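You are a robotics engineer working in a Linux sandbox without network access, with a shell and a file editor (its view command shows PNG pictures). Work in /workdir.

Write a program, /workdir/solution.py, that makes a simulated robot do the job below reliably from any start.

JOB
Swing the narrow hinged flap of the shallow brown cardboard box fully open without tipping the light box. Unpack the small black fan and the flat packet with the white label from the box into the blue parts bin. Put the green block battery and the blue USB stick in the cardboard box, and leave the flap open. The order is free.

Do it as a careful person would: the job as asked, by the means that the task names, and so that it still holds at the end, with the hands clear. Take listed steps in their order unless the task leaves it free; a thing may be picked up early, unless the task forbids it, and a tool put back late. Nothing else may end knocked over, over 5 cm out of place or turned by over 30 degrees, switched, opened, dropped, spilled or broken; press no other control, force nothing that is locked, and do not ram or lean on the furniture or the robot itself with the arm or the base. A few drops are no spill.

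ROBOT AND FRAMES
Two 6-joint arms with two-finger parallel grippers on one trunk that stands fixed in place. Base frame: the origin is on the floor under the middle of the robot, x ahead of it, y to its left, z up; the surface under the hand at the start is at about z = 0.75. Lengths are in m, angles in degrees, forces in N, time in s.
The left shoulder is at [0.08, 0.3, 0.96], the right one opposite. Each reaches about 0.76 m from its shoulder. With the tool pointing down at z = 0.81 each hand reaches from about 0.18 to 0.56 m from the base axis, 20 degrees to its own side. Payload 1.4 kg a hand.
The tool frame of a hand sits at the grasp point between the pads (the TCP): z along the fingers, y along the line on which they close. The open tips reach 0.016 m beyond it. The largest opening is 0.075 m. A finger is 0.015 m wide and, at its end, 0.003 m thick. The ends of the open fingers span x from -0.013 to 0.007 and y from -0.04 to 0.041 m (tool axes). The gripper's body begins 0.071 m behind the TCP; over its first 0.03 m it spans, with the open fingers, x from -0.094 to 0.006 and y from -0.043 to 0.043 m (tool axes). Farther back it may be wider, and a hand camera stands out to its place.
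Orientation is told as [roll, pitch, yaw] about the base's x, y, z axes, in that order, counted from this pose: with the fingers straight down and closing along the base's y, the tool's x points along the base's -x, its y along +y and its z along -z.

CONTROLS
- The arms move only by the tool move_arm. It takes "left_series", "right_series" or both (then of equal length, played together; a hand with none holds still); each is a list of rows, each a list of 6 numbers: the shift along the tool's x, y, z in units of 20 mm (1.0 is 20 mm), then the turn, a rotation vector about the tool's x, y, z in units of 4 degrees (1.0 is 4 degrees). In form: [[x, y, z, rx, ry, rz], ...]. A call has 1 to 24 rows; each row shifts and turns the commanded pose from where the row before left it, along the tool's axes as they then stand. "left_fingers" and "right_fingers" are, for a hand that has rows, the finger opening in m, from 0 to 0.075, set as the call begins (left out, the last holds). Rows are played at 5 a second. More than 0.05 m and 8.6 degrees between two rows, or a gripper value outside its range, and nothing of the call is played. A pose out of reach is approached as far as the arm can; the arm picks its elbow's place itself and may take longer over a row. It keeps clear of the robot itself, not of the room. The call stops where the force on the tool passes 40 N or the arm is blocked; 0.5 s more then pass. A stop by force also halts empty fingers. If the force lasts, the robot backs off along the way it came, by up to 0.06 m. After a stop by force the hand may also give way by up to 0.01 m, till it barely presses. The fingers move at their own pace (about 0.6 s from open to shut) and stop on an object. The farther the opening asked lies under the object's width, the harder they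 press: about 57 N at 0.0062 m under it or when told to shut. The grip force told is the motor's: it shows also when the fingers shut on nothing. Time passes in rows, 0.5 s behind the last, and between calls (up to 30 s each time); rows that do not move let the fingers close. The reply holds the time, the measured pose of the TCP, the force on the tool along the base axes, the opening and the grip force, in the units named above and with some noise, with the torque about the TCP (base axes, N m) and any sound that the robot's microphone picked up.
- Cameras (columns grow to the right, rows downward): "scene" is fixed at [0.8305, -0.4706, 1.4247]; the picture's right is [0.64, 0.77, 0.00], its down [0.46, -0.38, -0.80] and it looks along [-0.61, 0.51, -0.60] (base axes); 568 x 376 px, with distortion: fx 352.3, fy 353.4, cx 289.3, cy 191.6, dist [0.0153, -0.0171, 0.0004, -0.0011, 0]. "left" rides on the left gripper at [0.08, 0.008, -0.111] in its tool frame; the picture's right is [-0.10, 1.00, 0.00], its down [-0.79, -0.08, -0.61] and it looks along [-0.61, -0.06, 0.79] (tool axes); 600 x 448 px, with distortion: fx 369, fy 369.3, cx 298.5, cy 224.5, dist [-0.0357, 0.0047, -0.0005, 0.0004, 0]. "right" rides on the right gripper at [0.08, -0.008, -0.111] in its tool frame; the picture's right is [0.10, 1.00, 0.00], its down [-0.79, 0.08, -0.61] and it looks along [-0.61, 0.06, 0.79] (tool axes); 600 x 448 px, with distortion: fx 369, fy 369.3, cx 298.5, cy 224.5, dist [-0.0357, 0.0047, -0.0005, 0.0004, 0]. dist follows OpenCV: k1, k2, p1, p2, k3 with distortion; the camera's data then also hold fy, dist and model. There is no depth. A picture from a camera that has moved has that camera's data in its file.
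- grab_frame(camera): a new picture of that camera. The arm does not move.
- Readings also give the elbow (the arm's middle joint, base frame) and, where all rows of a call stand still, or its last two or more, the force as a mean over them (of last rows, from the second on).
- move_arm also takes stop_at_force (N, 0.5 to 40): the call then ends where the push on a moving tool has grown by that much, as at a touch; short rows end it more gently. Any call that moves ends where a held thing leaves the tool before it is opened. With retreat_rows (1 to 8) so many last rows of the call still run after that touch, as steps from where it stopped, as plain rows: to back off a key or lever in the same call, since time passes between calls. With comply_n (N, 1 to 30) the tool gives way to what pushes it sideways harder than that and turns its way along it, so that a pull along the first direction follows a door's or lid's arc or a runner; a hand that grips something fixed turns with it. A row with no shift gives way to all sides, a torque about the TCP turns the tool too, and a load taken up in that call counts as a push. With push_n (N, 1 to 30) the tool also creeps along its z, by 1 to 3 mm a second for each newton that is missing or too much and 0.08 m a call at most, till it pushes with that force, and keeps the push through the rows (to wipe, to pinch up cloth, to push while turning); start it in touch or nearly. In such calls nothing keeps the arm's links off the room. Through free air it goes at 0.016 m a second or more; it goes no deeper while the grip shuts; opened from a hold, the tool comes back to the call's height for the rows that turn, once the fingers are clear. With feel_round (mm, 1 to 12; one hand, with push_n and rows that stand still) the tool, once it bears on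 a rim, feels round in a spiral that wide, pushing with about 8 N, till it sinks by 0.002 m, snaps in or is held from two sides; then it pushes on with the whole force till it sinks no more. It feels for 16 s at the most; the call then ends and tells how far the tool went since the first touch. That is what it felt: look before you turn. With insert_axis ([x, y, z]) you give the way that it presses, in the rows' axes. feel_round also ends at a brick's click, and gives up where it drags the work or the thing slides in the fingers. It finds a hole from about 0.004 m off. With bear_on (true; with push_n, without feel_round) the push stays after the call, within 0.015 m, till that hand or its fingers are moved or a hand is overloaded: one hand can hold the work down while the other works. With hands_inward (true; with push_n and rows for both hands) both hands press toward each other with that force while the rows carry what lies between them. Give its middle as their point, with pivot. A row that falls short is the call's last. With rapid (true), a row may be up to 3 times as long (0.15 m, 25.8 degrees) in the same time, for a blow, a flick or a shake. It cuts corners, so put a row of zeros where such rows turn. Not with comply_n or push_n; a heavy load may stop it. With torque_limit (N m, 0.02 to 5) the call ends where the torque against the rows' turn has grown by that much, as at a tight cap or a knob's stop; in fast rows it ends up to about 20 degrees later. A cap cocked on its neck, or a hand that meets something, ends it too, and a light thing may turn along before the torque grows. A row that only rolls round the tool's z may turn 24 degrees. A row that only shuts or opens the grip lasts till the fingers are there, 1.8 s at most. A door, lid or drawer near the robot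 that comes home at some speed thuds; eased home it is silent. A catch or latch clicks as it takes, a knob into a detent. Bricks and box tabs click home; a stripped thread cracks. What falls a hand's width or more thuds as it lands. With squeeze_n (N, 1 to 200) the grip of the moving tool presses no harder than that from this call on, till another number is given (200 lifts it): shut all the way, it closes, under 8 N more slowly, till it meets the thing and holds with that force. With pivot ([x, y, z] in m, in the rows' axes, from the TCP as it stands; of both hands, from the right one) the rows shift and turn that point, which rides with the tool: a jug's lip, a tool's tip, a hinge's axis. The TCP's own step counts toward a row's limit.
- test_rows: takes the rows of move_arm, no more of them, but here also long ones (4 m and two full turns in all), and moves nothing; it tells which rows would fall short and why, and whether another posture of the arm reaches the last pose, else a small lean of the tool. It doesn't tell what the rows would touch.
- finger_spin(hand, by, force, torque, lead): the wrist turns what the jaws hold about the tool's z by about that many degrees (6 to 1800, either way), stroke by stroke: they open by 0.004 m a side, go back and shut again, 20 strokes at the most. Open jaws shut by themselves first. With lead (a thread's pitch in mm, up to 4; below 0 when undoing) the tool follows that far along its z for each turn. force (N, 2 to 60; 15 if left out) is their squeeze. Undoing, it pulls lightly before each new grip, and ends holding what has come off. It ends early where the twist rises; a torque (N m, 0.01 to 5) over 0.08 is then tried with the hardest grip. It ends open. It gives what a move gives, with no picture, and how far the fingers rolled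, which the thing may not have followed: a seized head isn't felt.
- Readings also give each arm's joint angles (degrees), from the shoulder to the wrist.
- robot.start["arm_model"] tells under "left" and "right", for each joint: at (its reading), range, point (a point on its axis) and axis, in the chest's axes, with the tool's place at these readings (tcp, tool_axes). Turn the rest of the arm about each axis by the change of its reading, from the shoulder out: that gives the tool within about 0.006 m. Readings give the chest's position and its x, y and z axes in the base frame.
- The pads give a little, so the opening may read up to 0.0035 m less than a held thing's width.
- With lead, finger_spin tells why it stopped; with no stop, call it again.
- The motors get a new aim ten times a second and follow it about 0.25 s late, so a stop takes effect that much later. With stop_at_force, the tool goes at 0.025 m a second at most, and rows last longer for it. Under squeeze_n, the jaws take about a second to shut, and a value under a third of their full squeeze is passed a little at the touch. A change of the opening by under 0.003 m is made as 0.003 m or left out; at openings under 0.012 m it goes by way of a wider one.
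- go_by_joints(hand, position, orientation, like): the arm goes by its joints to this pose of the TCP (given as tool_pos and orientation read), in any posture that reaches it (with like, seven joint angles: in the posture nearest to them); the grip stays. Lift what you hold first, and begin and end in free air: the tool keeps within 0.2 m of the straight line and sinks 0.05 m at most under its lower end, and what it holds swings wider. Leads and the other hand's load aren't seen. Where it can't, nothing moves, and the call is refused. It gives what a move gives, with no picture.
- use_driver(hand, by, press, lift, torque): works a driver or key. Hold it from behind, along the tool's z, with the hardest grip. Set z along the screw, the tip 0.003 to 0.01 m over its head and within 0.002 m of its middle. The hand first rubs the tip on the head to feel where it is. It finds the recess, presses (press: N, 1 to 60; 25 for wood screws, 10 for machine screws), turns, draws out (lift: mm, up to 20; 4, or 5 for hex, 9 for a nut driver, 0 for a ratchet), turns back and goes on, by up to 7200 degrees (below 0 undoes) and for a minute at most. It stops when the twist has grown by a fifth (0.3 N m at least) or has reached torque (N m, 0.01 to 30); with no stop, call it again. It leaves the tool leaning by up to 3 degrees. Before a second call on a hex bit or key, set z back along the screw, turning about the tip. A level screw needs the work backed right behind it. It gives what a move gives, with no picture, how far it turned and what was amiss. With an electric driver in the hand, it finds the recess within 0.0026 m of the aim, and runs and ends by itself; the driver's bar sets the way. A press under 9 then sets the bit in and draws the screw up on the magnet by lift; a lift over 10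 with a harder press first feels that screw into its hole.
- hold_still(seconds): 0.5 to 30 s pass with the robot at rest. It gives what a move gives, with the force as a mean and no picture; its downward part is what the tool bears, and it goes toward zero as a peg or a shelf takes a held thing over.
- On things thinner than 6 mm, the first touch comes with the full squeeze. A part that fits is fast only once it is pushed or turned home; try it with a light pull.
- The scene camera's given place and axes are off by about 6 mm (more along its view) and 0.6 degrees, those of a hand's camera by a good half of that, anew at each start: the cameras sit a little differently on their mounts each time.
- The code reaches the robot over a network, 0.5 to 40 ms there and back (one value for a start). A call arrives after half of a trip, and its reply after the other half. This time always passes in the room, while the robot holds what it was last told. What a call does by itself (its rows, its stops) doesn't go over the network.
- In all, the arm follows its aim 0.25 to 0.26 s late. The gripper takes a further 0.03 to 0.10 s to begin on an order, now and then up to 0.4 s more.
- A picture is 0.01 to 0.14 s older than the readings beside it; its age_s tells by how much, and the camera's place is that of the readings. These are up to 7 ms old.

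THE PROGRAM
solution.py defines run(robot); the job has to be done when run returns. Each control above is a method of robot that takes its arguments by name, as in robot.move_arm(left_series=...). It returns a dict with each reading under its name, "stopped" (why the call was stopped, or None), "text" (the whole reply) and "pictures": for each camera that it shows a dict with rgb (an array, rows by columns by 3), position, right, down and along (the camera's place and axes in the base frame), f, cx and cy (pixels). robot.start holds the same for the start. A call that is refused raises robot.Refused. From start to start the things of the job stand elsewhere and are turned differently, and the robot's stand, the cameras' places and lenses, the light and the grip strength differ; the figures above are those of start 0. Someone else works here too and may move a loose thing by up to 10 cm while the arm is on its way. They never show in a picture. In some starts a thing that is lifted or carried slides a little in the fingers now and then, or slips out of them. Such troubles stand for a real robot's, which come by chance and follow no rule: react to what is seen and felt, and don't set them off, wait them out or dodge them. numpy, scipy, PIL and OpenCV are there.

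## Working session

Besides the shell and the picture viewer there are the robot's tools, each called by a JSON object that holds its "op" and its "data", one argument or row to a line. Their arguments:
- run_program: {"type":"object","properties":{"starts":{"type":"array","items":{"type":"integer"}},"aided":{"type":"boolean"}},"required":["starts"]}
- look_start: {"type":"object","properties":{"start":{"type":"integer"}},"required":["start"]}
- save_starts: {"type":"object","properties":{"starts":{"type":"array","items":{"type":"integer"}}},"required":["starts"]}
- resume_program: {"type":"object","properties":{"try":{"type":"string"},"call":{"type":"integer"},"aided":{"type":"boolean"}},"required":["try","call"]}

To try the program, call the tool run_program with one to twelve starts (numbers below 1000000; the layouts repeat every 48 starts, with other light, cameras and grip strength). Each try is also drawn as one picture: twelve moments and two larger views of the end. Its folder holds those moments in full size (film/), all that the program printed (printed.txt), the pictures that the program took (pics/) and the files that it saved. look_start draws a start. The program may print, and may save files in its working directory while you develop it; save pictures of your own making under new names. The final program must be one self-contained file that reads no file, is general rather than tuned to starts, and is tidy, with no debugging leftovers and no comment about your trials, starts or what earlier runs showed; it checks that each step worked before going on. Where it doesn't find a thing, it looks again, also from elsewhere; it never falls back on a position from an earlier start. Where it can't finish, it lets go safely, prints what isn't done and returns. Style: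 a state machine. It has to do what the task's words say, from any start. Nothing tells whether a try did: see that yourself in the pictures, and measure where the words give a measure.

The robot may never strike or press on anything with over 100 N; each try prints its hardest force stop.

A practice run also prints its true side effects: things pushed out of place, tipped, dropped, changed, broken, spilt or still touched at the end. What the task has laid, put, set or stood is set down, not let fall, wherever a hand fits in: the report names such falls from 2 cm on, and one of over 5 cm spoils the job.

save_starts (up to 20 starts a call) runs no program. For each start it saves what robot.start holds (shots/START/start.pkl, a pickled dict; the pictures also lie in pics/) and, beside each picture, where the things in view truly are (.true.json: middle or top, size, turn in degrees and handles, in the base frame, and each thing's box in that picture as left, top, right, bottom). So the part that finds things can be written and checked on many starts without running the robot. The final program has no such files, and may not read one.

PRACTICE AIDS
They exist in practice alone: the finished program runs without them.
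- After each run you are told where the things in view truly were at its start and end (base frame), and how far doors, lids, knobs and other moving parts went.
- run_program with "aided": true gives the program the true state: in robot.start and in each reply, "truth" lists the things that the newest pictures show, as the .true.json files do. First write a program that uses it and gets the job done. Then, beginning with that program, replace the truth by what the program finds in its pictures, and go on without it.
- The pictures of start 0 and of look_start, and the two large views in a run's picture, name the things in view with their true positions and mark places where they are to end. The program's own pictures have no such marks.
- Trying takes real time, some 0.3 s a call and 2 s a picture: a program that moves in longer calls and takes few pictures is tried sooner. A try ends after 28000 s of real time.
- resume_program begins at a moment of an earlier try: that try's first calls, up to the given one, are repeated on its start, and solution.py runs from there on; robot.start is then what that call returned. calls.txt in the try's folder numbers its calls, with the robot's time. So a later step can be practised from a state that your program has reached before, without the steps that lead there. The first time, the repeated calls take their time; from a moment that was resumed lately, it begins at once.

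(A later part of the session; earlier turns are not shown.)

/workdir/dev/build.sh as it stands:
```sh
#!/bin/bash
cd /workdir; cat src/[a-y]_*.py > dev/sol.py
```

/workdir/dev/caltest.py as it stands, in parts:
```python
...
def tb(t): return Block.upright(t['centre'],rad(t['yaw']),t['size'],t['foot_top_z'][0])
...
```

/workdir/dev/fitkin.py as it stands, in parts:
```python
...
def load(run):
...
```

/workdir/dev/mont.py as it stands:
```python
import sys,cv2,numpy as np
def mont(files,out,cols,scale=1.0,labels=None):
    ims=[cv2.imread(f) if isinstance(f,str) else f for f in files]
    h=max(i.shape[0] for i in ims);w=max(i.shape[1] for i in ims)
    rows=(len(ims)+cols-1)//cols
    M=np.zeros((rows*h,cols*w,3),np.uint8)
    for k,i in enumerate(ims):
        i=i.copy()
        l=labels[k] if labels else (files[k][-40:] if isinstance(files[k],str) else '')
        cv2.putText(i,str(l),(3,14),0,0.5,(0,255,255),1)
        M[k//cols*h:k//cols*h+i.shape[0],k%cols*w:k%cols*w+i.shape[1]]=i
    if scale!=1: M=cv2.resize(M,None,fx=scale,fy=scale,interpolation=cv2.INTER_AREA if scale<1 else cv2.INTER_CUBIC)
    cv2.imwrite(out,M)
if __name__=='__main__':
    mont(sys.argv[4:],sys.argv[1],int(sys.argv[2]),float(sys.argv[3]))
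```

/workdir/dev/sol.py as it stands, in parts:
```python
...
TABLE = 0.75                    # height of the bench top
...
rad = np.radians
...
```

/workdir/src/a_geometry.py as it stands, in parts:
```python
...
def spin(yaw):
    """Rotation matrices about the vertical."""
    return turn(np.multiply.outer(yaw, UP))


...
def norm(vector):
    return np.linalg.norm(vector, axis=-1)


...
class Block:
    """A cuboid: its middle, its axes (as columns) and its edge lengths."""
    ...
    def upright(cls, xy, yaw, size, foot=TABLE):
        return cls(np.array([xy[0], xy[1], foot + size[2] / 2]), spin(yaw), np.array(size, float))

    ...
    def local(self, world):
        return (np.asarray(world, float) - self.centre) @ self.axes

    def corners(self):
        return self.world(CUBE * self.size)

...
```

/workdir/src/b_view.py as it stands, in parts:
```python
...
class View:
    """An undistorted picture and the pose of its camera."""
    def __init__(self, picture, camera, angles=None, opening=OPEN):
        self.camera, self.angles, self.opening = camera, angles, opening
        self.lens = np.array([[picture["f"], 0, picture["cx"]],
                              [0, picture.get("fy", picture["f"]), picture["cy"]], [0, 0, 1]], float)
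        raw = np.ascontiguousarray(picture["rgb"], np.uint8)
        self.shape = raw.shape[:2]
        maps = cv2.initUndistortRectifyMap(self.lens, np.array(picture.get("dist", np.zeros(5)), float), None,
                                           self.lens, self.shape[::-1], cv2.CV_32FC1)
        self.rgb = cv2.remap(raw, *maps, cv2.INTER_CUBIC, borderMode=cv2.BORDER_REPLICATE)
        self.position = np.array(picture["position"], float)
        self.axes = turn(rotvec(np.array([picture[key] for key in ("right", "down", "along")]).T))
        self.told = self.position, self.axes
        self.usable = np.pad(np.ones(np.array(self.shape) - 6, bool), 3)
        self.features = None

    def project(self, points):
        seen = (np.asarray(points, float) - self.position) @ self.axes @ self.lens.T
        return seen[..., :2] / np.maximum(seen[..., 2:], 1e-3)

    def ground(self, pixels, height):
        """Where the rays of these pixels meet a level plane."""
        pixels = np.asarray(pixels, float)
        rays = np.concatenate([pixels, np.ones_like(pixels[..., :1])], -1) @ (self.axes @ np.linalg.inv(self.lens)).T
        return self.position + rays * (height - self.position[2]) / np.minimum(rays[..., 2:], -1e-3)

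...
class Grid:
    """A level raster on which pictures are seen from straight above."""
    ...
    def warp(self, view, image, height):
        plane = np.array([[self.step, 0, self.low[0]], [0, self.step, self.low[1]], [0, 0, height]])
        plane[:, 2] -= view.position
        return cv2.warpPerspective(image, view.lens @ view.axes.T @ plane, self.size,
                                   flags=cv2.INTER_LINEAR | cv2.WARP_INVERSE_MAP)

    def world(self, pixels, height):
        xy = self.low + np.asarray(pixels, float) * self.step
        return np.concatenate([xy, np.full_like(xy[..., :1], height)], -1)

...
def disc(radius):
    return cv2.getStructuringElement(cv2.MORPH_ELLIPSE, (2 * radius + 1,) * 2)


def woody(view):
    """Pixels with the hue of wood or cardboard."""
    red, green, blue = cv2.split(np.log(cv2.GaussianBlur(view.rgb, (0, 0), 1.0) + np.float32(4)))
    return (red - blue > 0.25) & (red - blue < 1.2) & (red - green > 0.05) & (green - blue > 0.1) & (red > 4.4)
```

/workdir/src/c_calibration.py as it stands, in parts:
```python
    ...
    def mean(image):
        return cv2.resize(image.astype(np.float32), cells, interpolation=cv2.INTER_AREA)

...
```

View /workdir/v/m1.png

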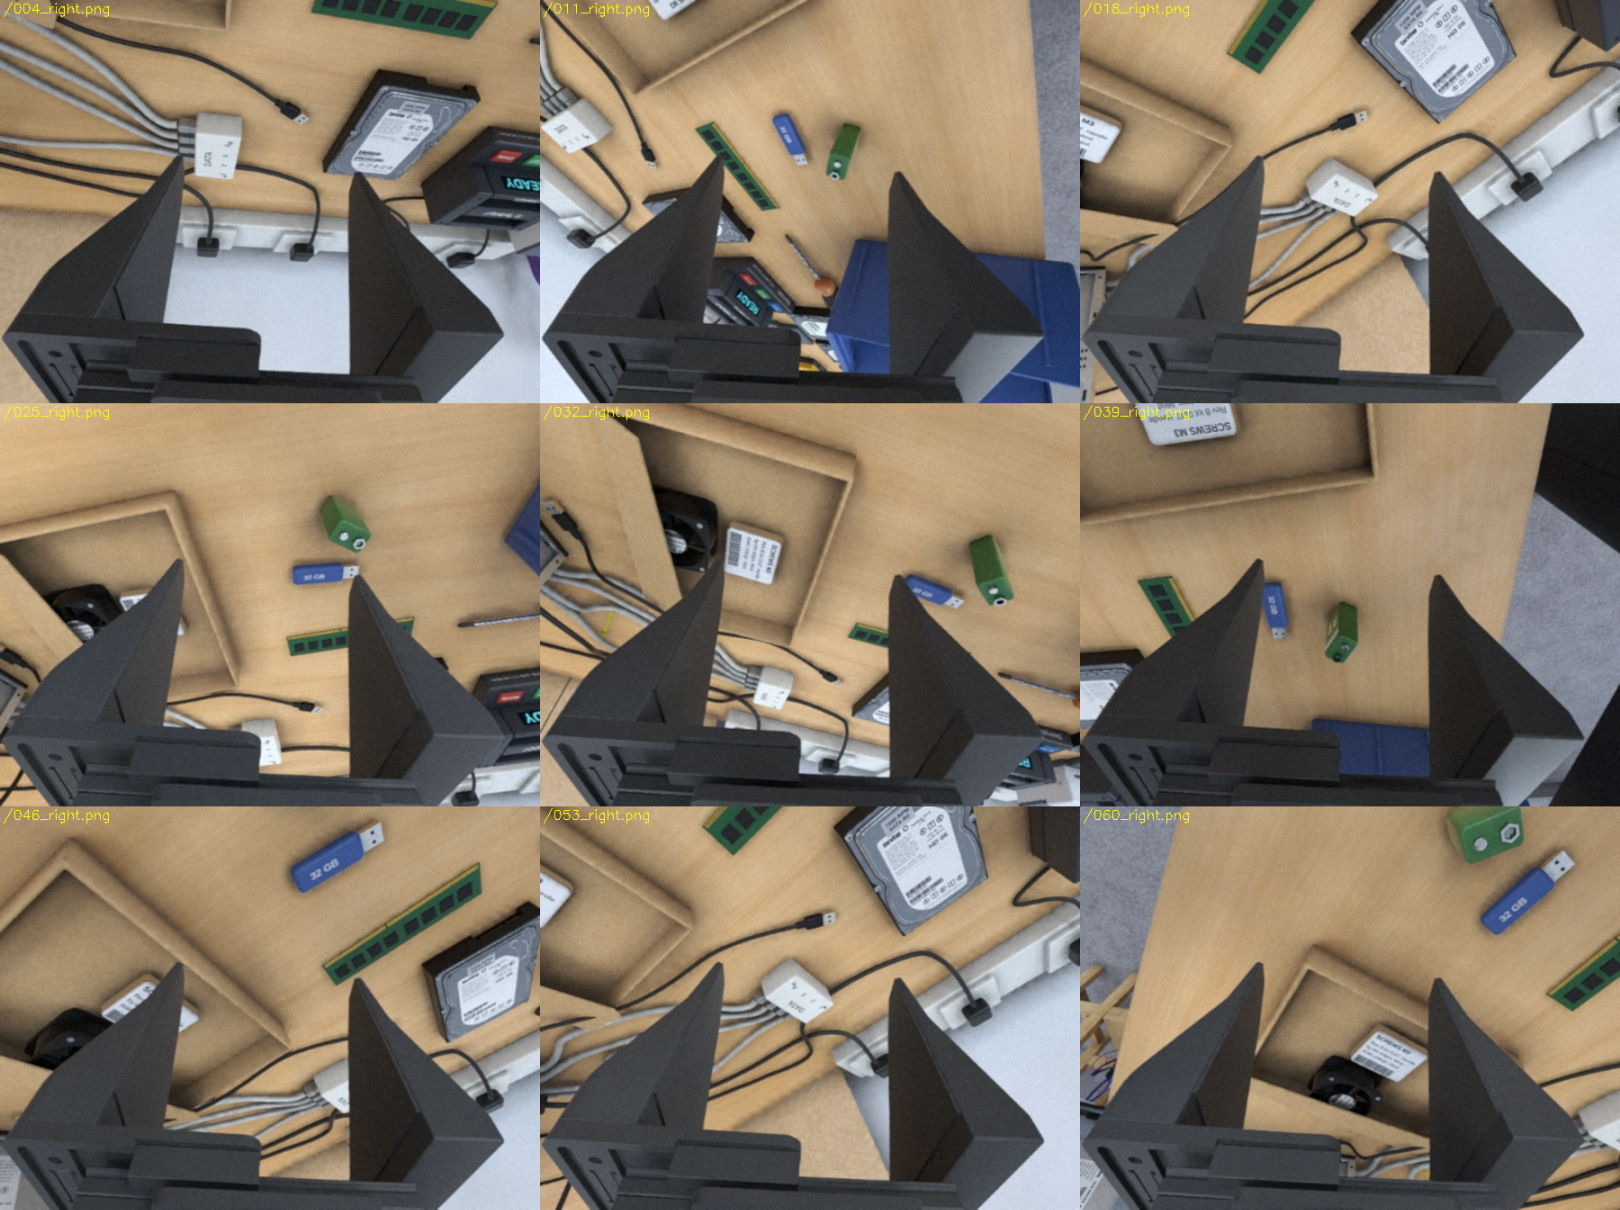

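```bash
cd /workdir && export OMP_NUM_THREADS=1 && cat > dev/binshape.py <<'E'
import sys,pickle,json
sys.path.insert(0,'/workdir/dev')
from shape import *
def start(s):
    st=pickle.load(open(f'/workdir/shots/{s}/start.pkl','rb'));T={}
    for c in ['scene','left','right']:
        for t in json.load(open(f'/workdir/shots/{s}/pics/000_{c}.true.json'))['things']:
            if 'centre' in t: T[t['name']]=t
    return st,T
if __name__=='__main__':
    ims=[]
    for s in (3,6,13,14,21,29,24,27,8,18,37,47):
        st,T=start(s);v=View(st['pictures']['scene'],'scene');b=tb(T['blue parts bin'])
        c=v.project(b.centre);z=3
        M=np.array([[z,0,210-z*c[0]],[0,z,190-z*c[1]]])
        im=cv2.warpAffine(v.rgb[...,::-1],M,(420,380),flags=cv2.INTER_CUBIC);im=(255*(im/255)**0.6).astype(np.uint8)
        for u in v.project(b.corners()): cv2.circle(im,tuple(np.round(M@[*u,1]).astype(int)),2,(0,0,255),-1)
        cv2.circle(im,tuple(np.round(M@[*v.project(T['blue parts bin']['handles'][0]),1]).astype(int)),3,(0,255,0),-1)
        ims.append(im);print(s,b.local(T['blue parts bin']['handles'][0]).round(3))
    mont(ims,'v/m1.png',4)
E
python dev/binshape.py
```

```text
3 [-0.   -0.11  0.  ]
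6 [-0.   -0.11  0.  ]
13 [-0.   -0.12  0.  ]
14 [ 0.   -0.11  0.  ]
21 [ 0.   -0.12  0.  ]
29 [ 0.   -0.12  0.  ]
24 [ 0.   -0.11  0.  ]
27 [ 0.   -0.11  0.  ]
8 [-0.   -0.12  0.  ]
18 [ 0.   -0.12  0.  ]
37 [ 0.   -0.11  0.  ]
47 [ 0.   -0.12  0.  ]
```

View /workdir/v/m1.png

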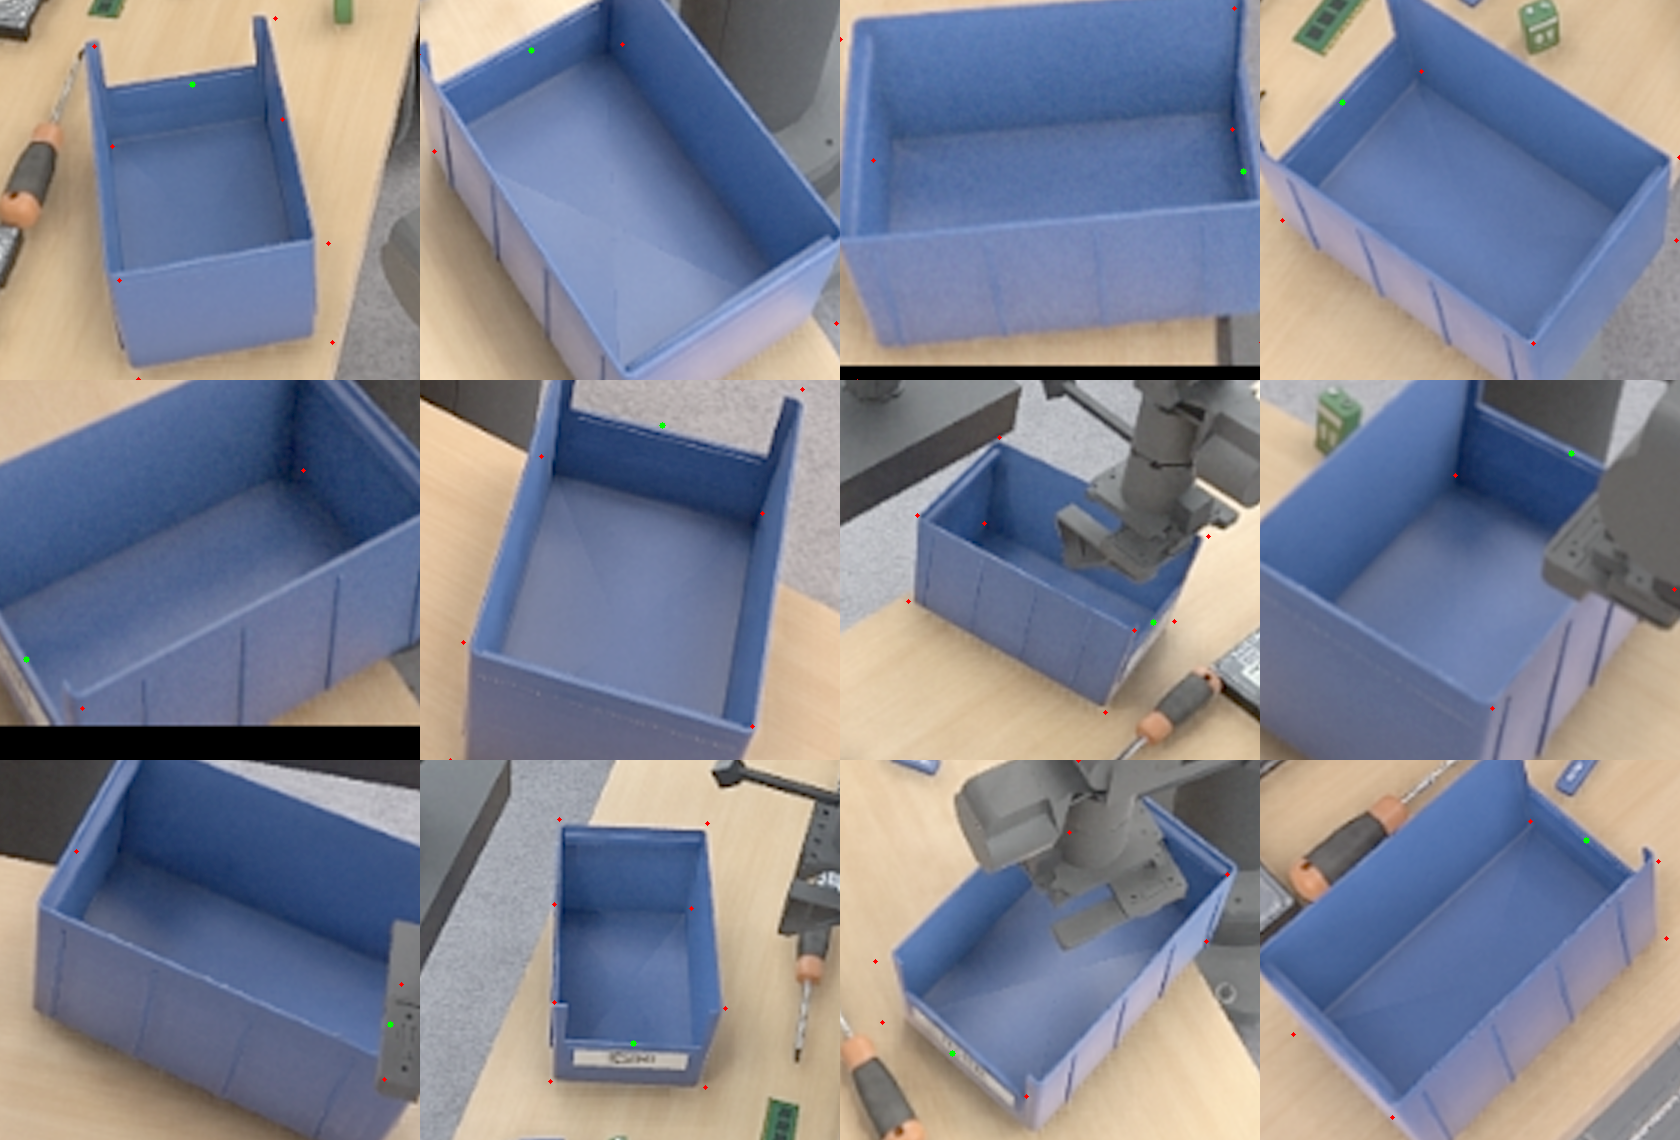

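```bash
cd /workdir && export OMP_NUM_THREADS=1
cat > src/d_finding.py <<'E'
# ---------------------------------------------------------------- finding things

BOX_SIZE = (0.21, 0.155, 0.03)          # x runs along the hinge, y from the hinge to the opposite wall
BIN_SIZE = (0.235, 0.148, 0.125)
FLOOR = 0.004                           # thickness of either one's bottom
HINGE = np.array([0.0, -0.079, 0.014])  # in the box's frame
FLAP_SHUT, FLAP_OPEN = rad(13), rad(203)
FLAP_ENDS = np.array([[-0.095, 0.032], [0.105, 0.052]])     # place along the hinge, and width there
BENCH = np.array([[0.1, -0.65], [0.75, 0.6]])               # where things are searched for

# What each item looks like: its colour, and its body's size in each way that it can rest.
ITEMS = {"fan": ("dark", [(0.06, 0.06, 0.025), (0.06, 0.025, 0.06)]),
         "packet": ("white", [(0.055, 0.045, 0.012)]),
         "battery": ("green", [(0.026, 0.018, 0.045), (0.045, 0.026, 0.018), (0.045, 0.018, 0.026)]),
         "stick": ("blue", [(0.044, 0.018, 0.009), (0.044, 0.009, 0.018)])}


def ramp(value, middle, width):
    return np.clip(0.5 + (value - middle) / width, 0, 1)


def colour_map(view, colour):
    """How surely each pixel has this colour, judged against the bench's own."""
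    if colour not in view.maps:
        red, green, blue = cv2.split(view.log - view.bench)
        light, bluish, greenish = (red + green + blue) / 3, blue - red, green - (red + blue) / 2
        found = {"blue": ramp(bluish, 0.74, 0.16),
                 "green": ramp(greenish, 0.11, 0.08) * ramp(bluish, 0.75, -0.1) * ramp(light, -1.7, 0.2),
                 "dark": ramp(light, -0.8, -0.3) * ramp(bluish, 0.85, -0.2) * ramp(bluish, 0.0, 0.2),
                 "white": ramp(light, -0.2, 0.2) * ramp(bluish, 0.24, 0.16) * ramp(bluish, 0.8, -0.1),
                 "wood": ramp(bluish, 0.17, -0.1) * ramp(bluish, -0.55, 0.1) * ramp(np.abs(greenish), 0.09, -0.04)
                 * ramp(light, -1.2, 0.2)}[colour]
        if colour != "wood":
            scale = view.lens[0, 0] / (view.position[2] - TABLE)
            found = cv2.morphologyEx(found * view.usable, cv2.MORPH_CLOSE, disc(max(1, round(0.002 * scale))))
            gaps, _ = ndimage.label(found < 0.5)
            found[(np.bincount(gaps.ravel()) < (0.035 * scale) ** 2)[gaps] & (gaps > 0)] = 1
        view.maps[colour] = found
    return view.maps[colour]


def visible(view, grid, height, screens):
    """Where the view shows this level plane, given upright blocks that stand in the way."""
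    seen = grid.warp(view, view.usable.astype(np.uint8), height)
    seen[(grid.points(height) - view.position) @ view.axes[:, 2] < 0.02] = 0
    for block in screens:
        corners = block.corners()
        if corners[:, 2].max() > height:
            rise = np.clip(corners[:, 2:], height, view.position[2] - 0.02) - view.position[2]
            shadow = grid.pixel(view.position + (corners - view.position) * (height - view.position[2]) / rise)
            cv2.fillConvexPoly(seen, cv2.convexHull(np.round(shadow).astype(np.int32)), 0)
    return seen > 0


def merged(views, maps, known):
    """One map from those of several views, the near ones counting most; zero where nothing is seen."""
    weights = np.array([(view.position[2] - TABLE) ** -2 for view in views], np.float32)[:, None, None]
    return (weights * np.multiply(maps, known)).sum(0) / np.maximum((weights * known).sum(0), weights.min())


def footprint(views, grid, colour, heights, screens):
    """From -1 to 1: whether an upright thing of this colour stands on each spot.

    It does where both its foot and its top fall on that colour in the pictures.
    """
    maps, known = [], []
    for view in views:
        seen = np.array([visible(view, grid, height, screens) for height in heights])
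        shown = np.array([grid.warp(view, colour_map(view, colour), height) for height in heights])
        maps.append(2 * np.where(seen, shown, 1).min(0) - 1)
        known.append(seen.all(0) | (maps[-1] < 0))
    return merged(views, maps, known)


def best_match(grid, image, pattern, reach, yaws):
    """The score, place and yaw at which a pattern, a function of level points, fits the image best."""
    half = np.ceil(reach / grid.step) * grid.step
    points = Grid([-half, -half], [half - 1e-9, half - 1e-9], grid.step).points(0.0)
    best = -np.inf, None, None
    for yaw in yaws:
        scores = cv2.filter2D(image.astype(np.float32), -1, pattern(points @ spin(yaw)).astype(np.float32),
                              borderType=cv2.BORDER_CONSTANT)
        _, score, _, pixel = cv2.minMaxLoc(scores)
        if score > best[0]:
            best = score, grid.world(pixel, TABLE)[:2], yaw
    return best


def patch(points, size, step):
    """One inside a rectangle about the origin, zero outside it."""
    return ramp(np.abs(points[..., :2]), np.array(size[:2]) / 2, -step).prod(-1)


def search(evidence, pattern, reach, steps, symmetry, near, within):
    """Match a pattern coarsely over the bench, or about a place, and then finely."""
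    area = BENCH if near is None else near[:2] + np.array([[-1], [1]]) * (reach + within)
    spacing = min(rad(12), 2 * steps[0] / reach)
    grid = Grid(*area, steps[0])
    yaws = np.linspace(0, symmetry, round(symmetry / spacing), endpoint=False)
    _, place, yaw = best_match(grid, evidence(grid), lambda points: pattern(points, grid.step), reach, yaws)
    grid = Grid(place - reach - 3 * steps[0], place + reach + 3 * steps[0], steps[1])
    yaws = yaw + np.linspace(-1.2, 1.2, 13) * spacing
    return best_match(grid, evidence(grid), lambda points: pattern(points, grid.step), reach, yaws)


def find_upright(views, colour, size, foot, screens, near=None, within=0.12):
    """The best place for an upright cuboid of this colour, and a score of up to 1."""
    ring, reach = 0.005 + 0.04 * size[0], norm(np.array(size[:2])) / 2 + 0.015
    heights = [foot + size[2]] if colour == "white" else [foot, foot + size[2]]     # only the label is white

    def pattern(points, step):
        body = patch(points, size, step)
        around = patch(points, np.add(size, 2 * ring), step) - body
        return (body / body.sum() - around / around.sum()) / 2

    steps = (0.005, 0.001) if size[0] > 0.1 else (0.002, 0.0005)
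    score, place, yaw = search(lambda grid: footprint(views, grid, colour, heights, screens),
                               pattern, reach, steps, np.pi, near, within)
    return Block.upright(place, yaw, size, foot), score


def relief(views, grid, height):
    """From -1 to 1: how much brighter than its surroundings each spot of cardboard or wood is."""
    maps, known = [], []
    for view in views:
        wood = (grid.warp(view, colour_map(view, "wood"), height) > 0.5) & visible(view, grid, height, [])
        light = grid.warp(view, view.log.mean(2), height)
        around, weight = (cv2.GaussianBlur(image, (0, 0), 0.005 / grid.step)
                          for image in (light * wood, wood.astype(np.float32)))
        maps.append(np.tanh((light - around / np.maximum(weight, 0.01)) / 0.06))
        known.append(wood)
    return merged(views, maps, known)


def edge(points, start, end, step):
    """A pattern that is bright to the right of a line, and dark to its left."""
    run = np.subtract(end, start)
    along = (points[..., :2] - np.add(start, end) / 2) @ run / norm(run)
    across = (points[..., :2] - start) @ [run[1], -run[0]] / norm(run)
    width = 0.0015 + step / 2
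    return (np.abs(along) < norm(run) / 2) * across / width * np.exp(-(across / width) ** 2 / 2)


def flap_edge(angle):
    """The ends of the flap's free edge in the box's frame."""
    return HINGE + np.c_[FLAP_ENDS[:, 0], np.outer(FLAP_ENDS[:, 1], [np.cos(angle), np.sin(angle)])]


def find_box(views, near=None, within=0.12):
    """The box, by the bright rim around its shaded inside, and a score of up to 1."""
    rim = [(0.1005, -0.03), (0.1005, 0.0745), (-0.1005, 0.0745), (-0.1005, -0.06)]

    def pattern(points, step):
        lines = sum(edge(points, start, end, step) for start, end in zip(rim, rim[1:]))
        return lines / np.abs(lines).sum()

    score, place, yaw = search(lambda grid: relief(views, grid, TABLE + BOX_SIZE[2]),
                               pattern, 0.135, (0.002, 0.001), 2 * np.pi, near, within)
    return Block.upright(place, yaw, BOX_SIZE), score


E
python - <<'E'
import re
s=open('src/b_view.py').read()
s=s.replace("""        self.features = None
""","""        self.log = np.log(cv2.GaussianBlur(self.rgb.astype(np.float32), (0, 0), 0.7) + 6)
        self.bench = None               # the bench's colour in this camera, as logarithms
        self.features, self.maps = None, {}
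""")
open('src/b_view.py','w').write(s)
E
dev/build.sh; cat > dev/findtest.py <<'E'
import sys,pickle,json
sys.path.insert(0,'/workdir/dev')
from binshape import *
def prep(v):
    if not hasattr(v,'log'): v.log=np.log(cv2.GaussianBlur(v.rgb.astype(np.float32),(0,0),0.7)+6);v.maps={}
    v.bench=np.median(v.log[woody(v)&v.usable],0); return v
def err(b,t,sym,off=0):
    d=(b.centre[:2]-t['centre'][:2])*1000;a=(np.degrees(b.yaw)-t['yaw']-off+sym/2)%sym-sym/2
    return '%4.0f %4.0f %4.0f'%(d[0],d[1],a)
NAMES=dict(fan='spare case fan',packet='screw packet',battery='block battery',stick='usb stick')
if __name__=='__main__':
  for s in [int(a) for a in sys.argv[1:]] or [k for k in range(48) if k not in(19,34)]:
    st,T=start(s);v=prep(View(st['pictures']['scene'],'scene'));t0=time.time()
    b,sc=find_box([v]);o='%2d box %.2f %s'%(s,sc,err(b,T['open mailer box'],360,90));t1=time.time()
    n,sc=find_upright([v],'blue',BIN_SIZE,TABLE,[]);o+=' | bin %.2f %s'%(sc,err(n,T['blue parts bin'],180,90))
    for k in('battery','stick','packet'):
        c,S=ITEMS[k];i,sc=find_upright([v],c,S[0],TABLE,[]);o+=' | %s %.2f %s'%(k[:3],sc,err(i,T[NAMES[k]],180) if NAMES[k] in T else '-')
    print(o,'%.1f %.1f'%(t1-t0,time.time()-t1),flush=True)
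E
python dev/findtest.py
```

```text
 0 box 0.69    5   -9   -0 | bin 0.58    5   -6    1 | bat 0.48   10  -12   -3 | sti 0.62 -120  453   81 | pac 0.90    4   -6    0 4.4 2.5
 1 box 0.70   -1   -4    0 | bin 0.51   -8    6    2 | bat 0.16  263  247  -10 | sti 0.60 -140  408   78 | pac 0.87   -2   -2    1 3.8 1.7
 2 box 0.60    9  -26    0 | bin 0.55   -1  -36    1 | bat 0.38   15  -31   -3 | sti 0.50 -267  320  -73 | pac 0.83    8  -24   -1 2.8 1.7Traceback (most recent call last):
  File "/workdir/dev/findtest.py", line 14, in <module>
    b,sc=find_box([v]);o='%2d box %.2f %s'%(s,sc,err(b,T['open mailer box'],360,90));t1=time.time()
                                                       ~^^^^^^^^^^^^^^^^^^^
KeyError: 'open mailer box'
```

```bash
cd /workdir && export OMP_NUM_THREADS=1 && python - <<'E'
s=open('dev/binshape.py').read()
s=s.replace("            if 'centre' in t: T[t['name']]=t\n","            if 'centre' in t: T[t['name']]=t\n            elif 'top' in t and t['name']=='open mailer box': T.setdefault(t['name'],dict(centre=[*t['top'][:2],0.765],size=[0.155,0.21,0.03],yaw=t['yaw']+2,foot_top_z=[0.75,0.78]))\n")
open('dev/binshape.py','w').write(s)
E
cat > dev/mapshow.py <<'E'
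import sys
sys.path.insert(0,'/workdir/dev')
from findtest import *
def mapim(v):
    m=lambda c: colour_map(v,c)[...,None]
    im=m('wood')*[0,60,100]+m('blue')*[255,0,0]+m('green')*[0,255,0]+m('dark')*[0,0,200]+m('white')*[200,200,200]
    return np.clip(im,0,255).astype(np.uint8)
if __name__=='__main__':
    ims=[]
    for s in sys.argv[1:]:
        st,T=start(int(s));v=prep(View(st['pictures']['scene'],'scene'));ims+=[v.rgb[...,::-1],mapim(v)]
    mont([cv2.resize(i[130:,150:530],None,fx=1.2,fy=1.2) for i in ims],'v/m1.png',4)
E
python dev/mapshow.py 0 1 2 3 4 5 6 7
```

```text
(no output)
```

View /workdir/v/m1.png

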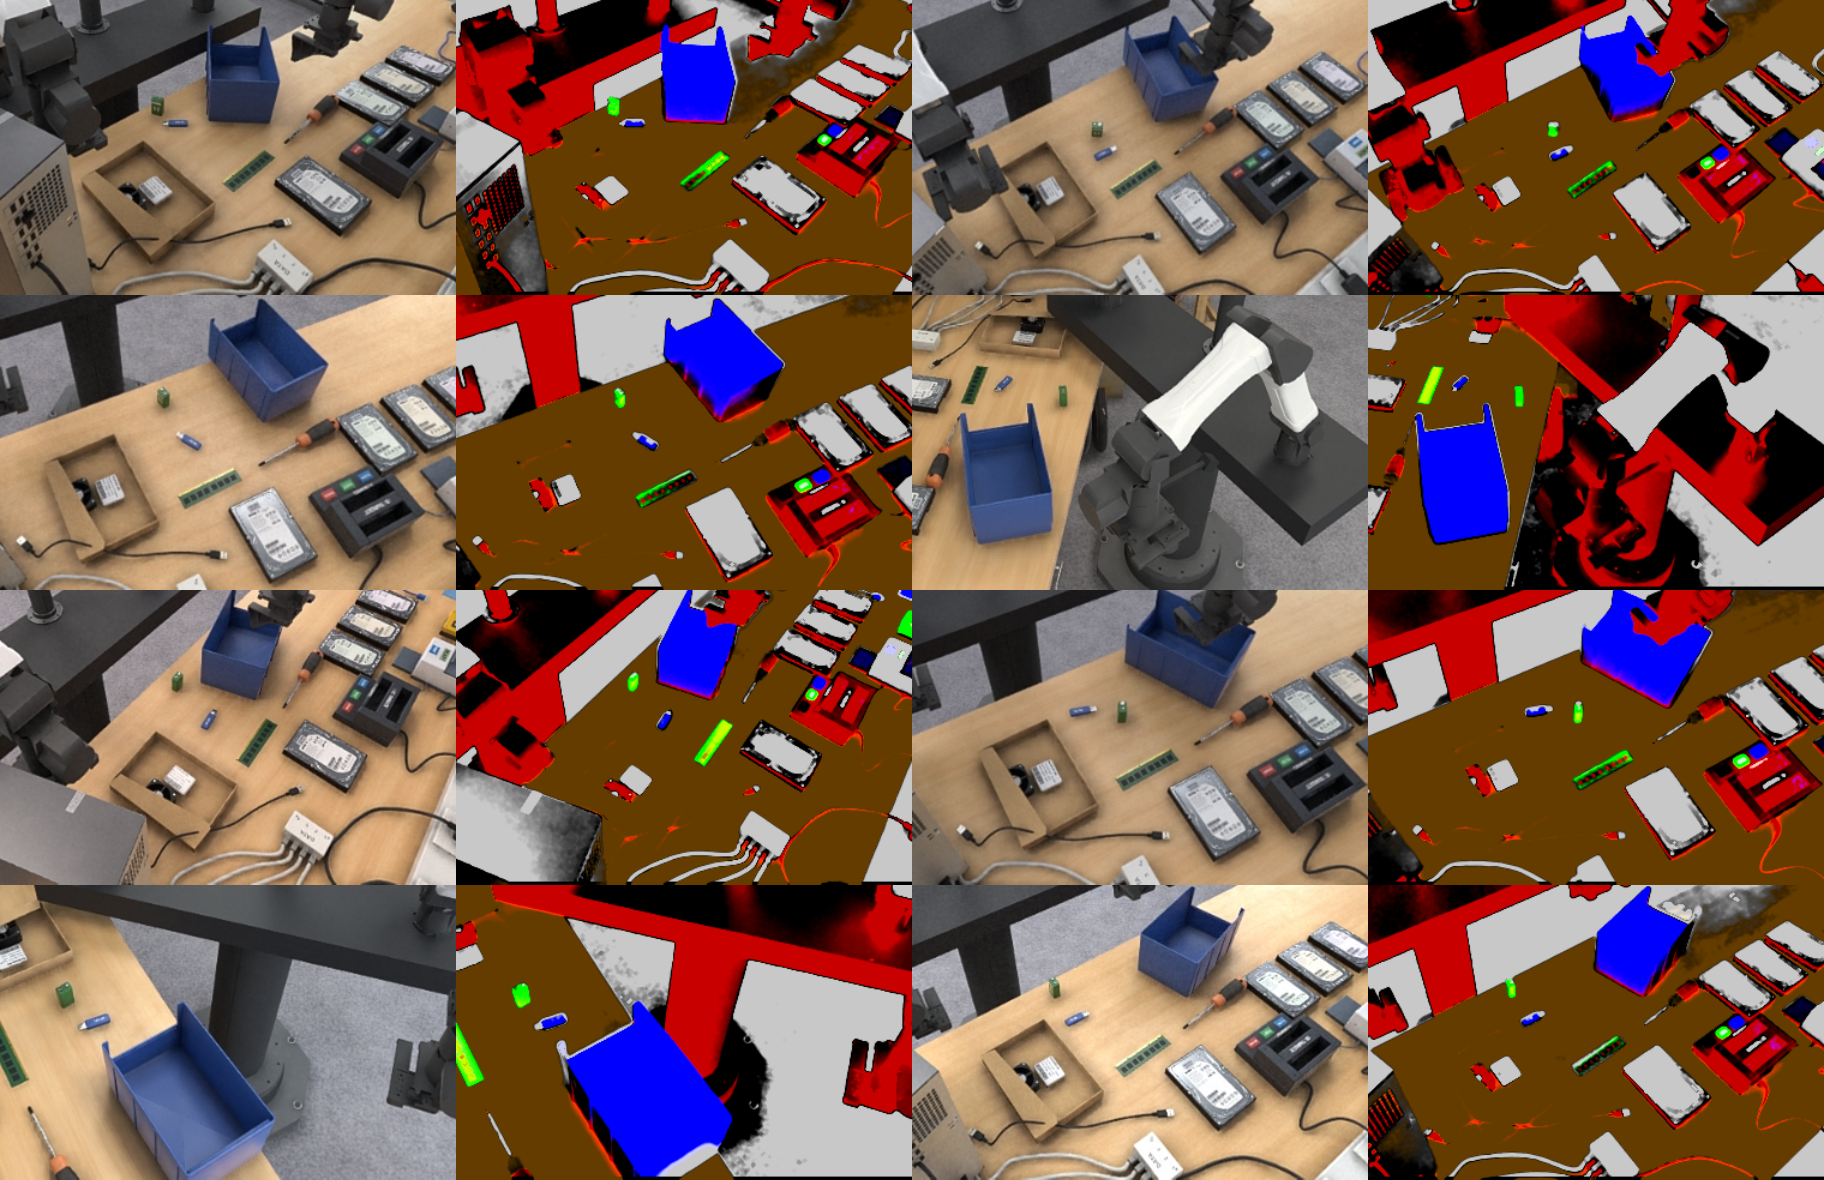

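```bash
cd /workdir && export OMP_NUM_THREADS=1 && python - <<'E'
s=open('src/d_finding.py').read()
old=s[s.index("def colour_map"):s.index("def visible")]
new='''def colour_map(view, colour):
    """How surely each pixel has this colour, judged against the bench's own."""
    if not view.maps:
        red, green, blue = cv2.split(view.log - view.bench)
        light, bluish, greenish = (red + green + blue) / 3, blue - red, green - (red + blue) / 2
        view.maps = {
            "blue": ramp(bluish, 0.74, 0.16),
            "green": ramp(greenish, 0.11, 0.08) * ramp(bluish, 0.75, -0.1) * ramp(light, -1.7, 0.2),
            "dark": ramp(light, -0.8, -0.3) * ramp(bluish, 0.85, -0.2) * ramp(bluish, 0.0, 0.2),
            "white": ramp(light, -0.2, 0.2) * ramp(bluish, 0.24, 0.16) * ramp(bluish, 0.8, -0.1),
            "wood": (ramp(bluish, 0.17, -0.1) * ramp(bluish, -0.55, 0.1) * ramp(np.abs(greenish), 0.09, -0.04)
                     * ramp(light, -1.2, 0.2))}
    return view.maps[colour]


def blobs(view, colour, length):
    """The colour's patches with their holes filled, less those too long for a thing of this length."""
    if (colour, length) not in view.maps:
        scale = view.lens[0, 0] / (view.position[2] - TABLE)
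        found = colour_map(view, colour) * view.usable
        found = cv2.morphologyEx(found, cv2.MORPH_CLOSE, disc(max(1, round(0.0015 * scale))))
        gaps, _ = ndimage.label(found < 0.5)
        found[(np.bincount(gaps.ravel()) < (0.035 * scale) ** 2)[gaps] & (gaps > 0)] = 1
        if colour != "dark" and length < 0.1:       # dark things run into their shadows
            for outline in cv2.findContours(np.uint8(found > 0.3), cv2.RETR_EXTERNAL, cv2.CHAIN_APPROX_SIMPLE)[0]:
                spread = cv2.minAreaRect(view.ground(outline[:, 0], TABLE + 0.03)[:, :2].astype(np.float32))[1]
                if max(spread) > length + 0.045:
                    cv2.drawContours(found, [outline], 0, 0, cv2.FILLED)
        view.maps[colour, length] = found
    return view.maps[colour, length]


'''
s=s.replace(old,new)
old=s[s.index("def footprint"):s.index("def best_match")]
new='''def footprint(views, grid, colour, length, heights, screens):
    """1 where both the foot and the top of an upright thing would fall on its colour; -1 on bare ground."""
    maps, known = [], []
    for view in views:
        thing = blobs(view, colour, length)
        bare = colour_map(view, "wood") + (colour != "blue") * colour_map(view, "blue")
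        seen = np.array([visible(view, grid, height, screens) for height in heights])
        thing, bare = (seen * [grid.warp(view, image, height) for height in heights]
                       for image in (thing, np.minimum(bare, 1 - thing)))
        maps.append(thing.min(0) - bare.max(0))
        known.append(seen.all(0) | (maps[-1] < -0.5))
    return merged(views, maps, known)


'''
s=s.replace(old,new)
s=s.replace("footprint(views, grid, colour, heights, screens),","footprint(views, grid, colour, max(size), heights, screens),")
s=s.replace("spacing = min(rad(12), 2 * steps[0] / reach)","spacing = min(rad(12), 3 * steps[0] / reach)")
open('src/d_finding.py','w').write(s)
E
dev/build.sh; python dev/findtest.py $(seq 0 18) 20 21 22 23 > /tmp/a.txt & python dev/findtest.py $(seq 24 33) $(seq 35 47) > /tmp/b.txt; wait; cat /tmp/a.txt /tmp/b.txt
```

```text
 0 box 0.69    5   -9   -0 | bin 0.50    7  -11    0 | bat 0.49    8  -11   10 | sti 0.47   12   -4   -1 | pac 0.79    5   -6   -1 2.9 1.9
 1 box 0.70   -1   -4    0 | bin 0.48    1   -2   -1 | bat 0.45   -1   -3    2 | sti 0.51   -1  -12   -3 | pac 0.76   -1   -2    0 3.1 2.0
 2 box 0.60    9  -26    1 | bin 0.55   10  -35    2 | bat 0.56   13  -31   -1 | sti 0.52   16  -25    1 | pac 0.82    8  -25    0 2.9 1.9
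 3 box 0.36    2  -15    0 | bin 0.69    6   -8   -0 | bat 0.78    3  -11    0 | sti 0.53   -2  -17   -1 | pac 0.66    2  -17   -3 2.0 1.4
 4 box 0.72    3   -9    0 | bin 0.51    5  -10   -1 | bat 0.61    6  -11   -6 | sti 0.59    5  -17   -1 | pac 0.80    3   -6   -1 2.1 1.9
 5 box 0.67    2    1   -0 | bin 0.55    3    2    0 | bat 0.66    4    1   -1 | sti 0.53    1   -6   -2 | pac 0.83    2    2   -1 2.9 1.7
 6 box 0.67   -6   -9   -0 | bin 0.49   -4   -8    1 | bat 0.74   -3   -9   -2 | sti 0.62   -7   -3   -1 | pac 0.74   -7  -11   -2 2.0 1.3
 7 box 0.66    1    1    0 | bin 0.52    0    0   -1 | bat 0.50    4    0  -18 | sti 0.52    2   -7    0 | pac 0.83    0    3    0 2.0 1.3
 8 box 0.61  -12   19   -1 | bin 0.58  -18   -1   -2 | bat 0.73  -10   22   -1 | sti 0.70   -2   17   -2 | pac 0.86  -11   19    0 2.1 1.4
 9 box 0.56  -11   23 -176 | bin 0.35  -18  -29   -0 | bat 0.66   -2   -0   -2 | sti 0.68    0    3   -1 | pac 0.77   -8   -4   -1 2.1 1.4
10 box 0.40   -5   -9   -0 | bin 0.63    2   -3   -0 | bat 0.80   -2   -9    0 | sti 0.38   15 -110    2 | pac 0.64   -4  -11   -1 2.1 1.3
11 box 0.65    5  -13    0 | bin 0.55    8  -13    1 | bat 0.42    7  -12    3 | sti 0.51   12   -7   -2 | pac 0.80    5  -10    0 2.3 1.4
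12 box 0.68   -7   -1   -1 | bin 0.56   -1    0   -2 | bat 0.64   -3    2   -2 | sti 0.62   -5   -8    1 | pac 0.76   -7   -1   -1 2.1 1.3
13 box 0.41  -22  -14   -0 | bin 0.76  -16  -13   -0 | bat 0.79  -20  -13   -3 | sti 0.63  -25  -18   -0 | pac 0.65  -21  -16   -3 2.1 1.3
14 box 0.39  335   26   -2 | bin 0.66   -8   10    2 | bat 0.75    2    0   -2 | sti 0.64    9    3   -0 | pac 0.72    3   -3   -2 2.1 1.3
15 box 0.63    4    6    0 | bin 0.23  147 -656  -70 | bat 0.77    6    5    2 | sti 0.34   53  -49   67 | pac 0.75    4    6   -1 2.1 1.3
16 box 0.54   -9    0    0 | bin 0.74   -7    0    1 | bat 0.61   -8    2    1 | sti 0.60   -2    4   -0 | pac 0.67   -8    1   -1 2.1 1.4
17 box 0.66   -1   -8    0 | bin 0.50   -3   -6   -1 | bat 0.56   -2   -5   -0 | sti 0.35   -4   -8   10 | pac 0.75   -1   -5   -1 2.1 1.4
18 box 0.71   -3   -4   -0 | bin 0.76    0   -2   -0 | bat 0.65   -0   -3   -4 | sti 0.56    6    0   -1 | pac 0.76   -2   -0   -1 2.1 1.5
20 box 0.72   -0    8   -0 | bin 0.52    1   13   -0 | bat 0.45    2   10   -1 | sti 0.56    1   19    1 | pac 0.75    1   11   -1 2.3 1.9
21 box 0.59    2   -7    1 | bin 0.56   -8   -7   -1 | bat 0.63   -0   -8    9 | sti 0.60   -3   -2    1 | pac 0.72    2   -7   -2 3.2 2.0
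22 box 0.59  -19   10   -0 | bin 0.63  -19   15   -0 | bat 0.46  -18   12   -1 | sti 0.49  -12   11    1 | pac 0.78  -19   12   -1 3.1 2.0
23 box 0.58    2   -7    0 | bin 0.43   43   19   -1 | bat 0.75    1   -6   -4 | sti 0.33 -128   58   -5 | pac 0.67    2   -9   -1 3.1 2.1
24 box 0.68   -0   -2    0 | bin 0.54   -1   -2   -1 | bat 0.46    0   -1   -8 | sti 0.54   -6    4   -1 | pac 0.78   -1   -1    0 3.0 2.0
25 box 0.46    8   45 -175 | bin 0.64    9    8   -0 | bat 0.66   14   15    2 | sti 0.50    7   19   -1 | pac 0.67   12   18   -3 2.9 1.9
26 box 0.65   -1   -1   -0 | bin 0.53   -1    5   -0 | bat 0.51   -0    1   -3 | sti 0.48   -3   10    5 | pac 0.76   -0    1   -1 2.5 1.3
27 box 0.52   -7   26 -176 | bin 0.50   -2   -4   -0 | bat 0.31  208 -117  -78 | sti 0.61    5    2   -1 | pac 0.78   -4   -3    0 2.4 1.9
28 box 0.74   18    6   -0 | bin 0.42   22    8   -1 | bat 0.54   22    7   -3 | sti 0.52   14    2   -0 | pac 0.78   18    9   -1 2.9 1.9
29 box 0.56    9    2   -0 | bin 0.47   12   -4    1 | bat 0.60   10    1    0 | sti 0.66   13   -4   -2 | pac 0.80    8    2    1 2.9 1.9
30 box 0.69    2    2   -1 | bin 0.50    6    4   -1 | bat 0.72    7    4    1 | sti 0.66    2   -3    2 | pac 0.83    2    3   -1 3.0 1.9
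31 box 0.61    4   -7    1 | bin 0.49    0   -7    1 | bat 0.54    2   -8    1 | sti 0.49   -5  -11    1 | pac 0.80    3   -5    1 3.0 2.0
32 box 0.68   -7   -1    0 | bin 0.51   -8    0   -1 | bat 0.35   -8    1   32 | sti 0.57  -12    7   -0 | pac 0.79   -8    2    0 3.0 2.0
33 box 0.56    1    0   -0 | bin 0.70    5   -4   -0 | bat 0.45    3    0    3 | sti 0.61    8    4   -2 | pac 0.72    2    3   -3 3.0 1.9
35 box 0.71    6    7    0 | bin 0.26    3   32   -4 | bat 0.78    7    7    0 | sti 0.67    6   11    1 | pac 0.75    5    7   -1 3.0 2.0
36 box 0.75   17    7   -0 | bin 0.44   19   12   -1 | bat 0.62   18    8    8 | sti 0.59   11   10    2 | pac 0.85   17    8    0 3.0 2.0
37 box 0.61  -14    0    0 | bin 0.48  -14   -1   -2 | bat 0.57  -13    0   -3 | sti 0.44  -20    5   -1 | pac 0.72  -14    1   -1 2.9 1.9
38 box 0.78    7    2   -0 | bin 0.76   11    5   -0 | bat 0.51   11    4   -2 | sti 0.59   12   10   -2 | pac 0.75    8    5   -1 3.0 2.0
39 box 0.63   -2   15    0 | bin 0.58   -4   22   -1 | bat 0.53   -2   18    2 | sti 0.53    1   14    1 | pac 0.74   -3   18   -1 3.1 2.0
40 box 0.59   -8    7    1 | bin 0.28   37   25  -42 | bat 0.64   -9    4    6 | sti 0.60  -14   -2    1 | pac 0.73   -9    8   -1 3.0 2.0
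41 box 0.64   -3   -3   -0 | bin 0.52    1    0   -0 | bat 0.45   -2   -1   -5 | sti 0.47   -9   -6    2 | pac 0.76   -3   -0   -1 3.2 1.9
42 box 0.69   -2   -8   -0 | bin 0.51    1   -7    0 | bat 0.43   -0   -6   -7 | sti 0.48    8  -10    2 | pac 0.74   -1   -5   -1 2.9 1.5
43 box 0.64   -8    5    0 | bin 0.35   -8    6   -2 | bat 0.69   -8    5   -1 | sti 0.48  -15    2    2 | pac 0.75   -8    7   -1 2.3 1.5
44 box 0.45    5   31 -175 | bin 0.60    7   -4    2 | bat 0.44    9   -2   -3 | sti 0.46    0   -4    4 | pac 0.75    8   -0    0 2.7 2.1
45 box 0.59    3   -9   -1 | bin 0.70    8   -7    0 | bat 0.62    7   -6    7 | sti 0.60   10    0   -0 | pac 0.72    5   -5   -3 3.2 2.1
46 box 0.73    6   -5    0 | bin 0.52    5   -3   -1 | bat 0.72    6   -5   -4 | sti 0.58    4  -11    0 | pac 0.78    6   -3    0 3.2 2.1
47 box 0.44   -2   -3   -0 | bin 0.72    1   -6    0 | bat 0.81   -0   -3   -2 | sti 0.66    3    1   -1 | pac 0.73   -1   -4   -2 3.2 2.1
```

```bash
cd /workdir && export OMP_NUM_THREADS=1 && cat > dev/reliefshow.py <<'E'
import sys
sys.path.insert(0,'/workdir/dev')
from findtest import *
from mapshow import mapim
ims=[]
for s in (9,25,44,14,3,4):
    st,T=start(s);v=prep(View(st['pictures']['scene'],'scene'));b=tb(T['open mailer box'])
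    g=Grid(b.centre-0.16,b.centre+0.16,0.0011)
    ims+=[g.warp(v,v.rgb[...,::-1].copy(),0.78)[::-1],cv2.cvtColor(np.uint8(128+127*relief([v],g,0.78))[::-1],8)]
for s in (15,40,23,35,9,43):
    st,T=start(s);v=prep(View(st['pictures']['scene'],'scene'));c=v.project(tb(T['blue parts bin']).centre);z=1.6
    M=np.array([[z,0,146-z*c[0]],[0,z,146-z*c[1]]]);ims+=[cv2.warpAffine(i,M,(292,292)) for i in (v.rgb[...,::-1].copy(),mapim(v))]
mont(ims,'v/m1.png',6)
E
python dev/reliefshow.py
```

```text
(no output)
```

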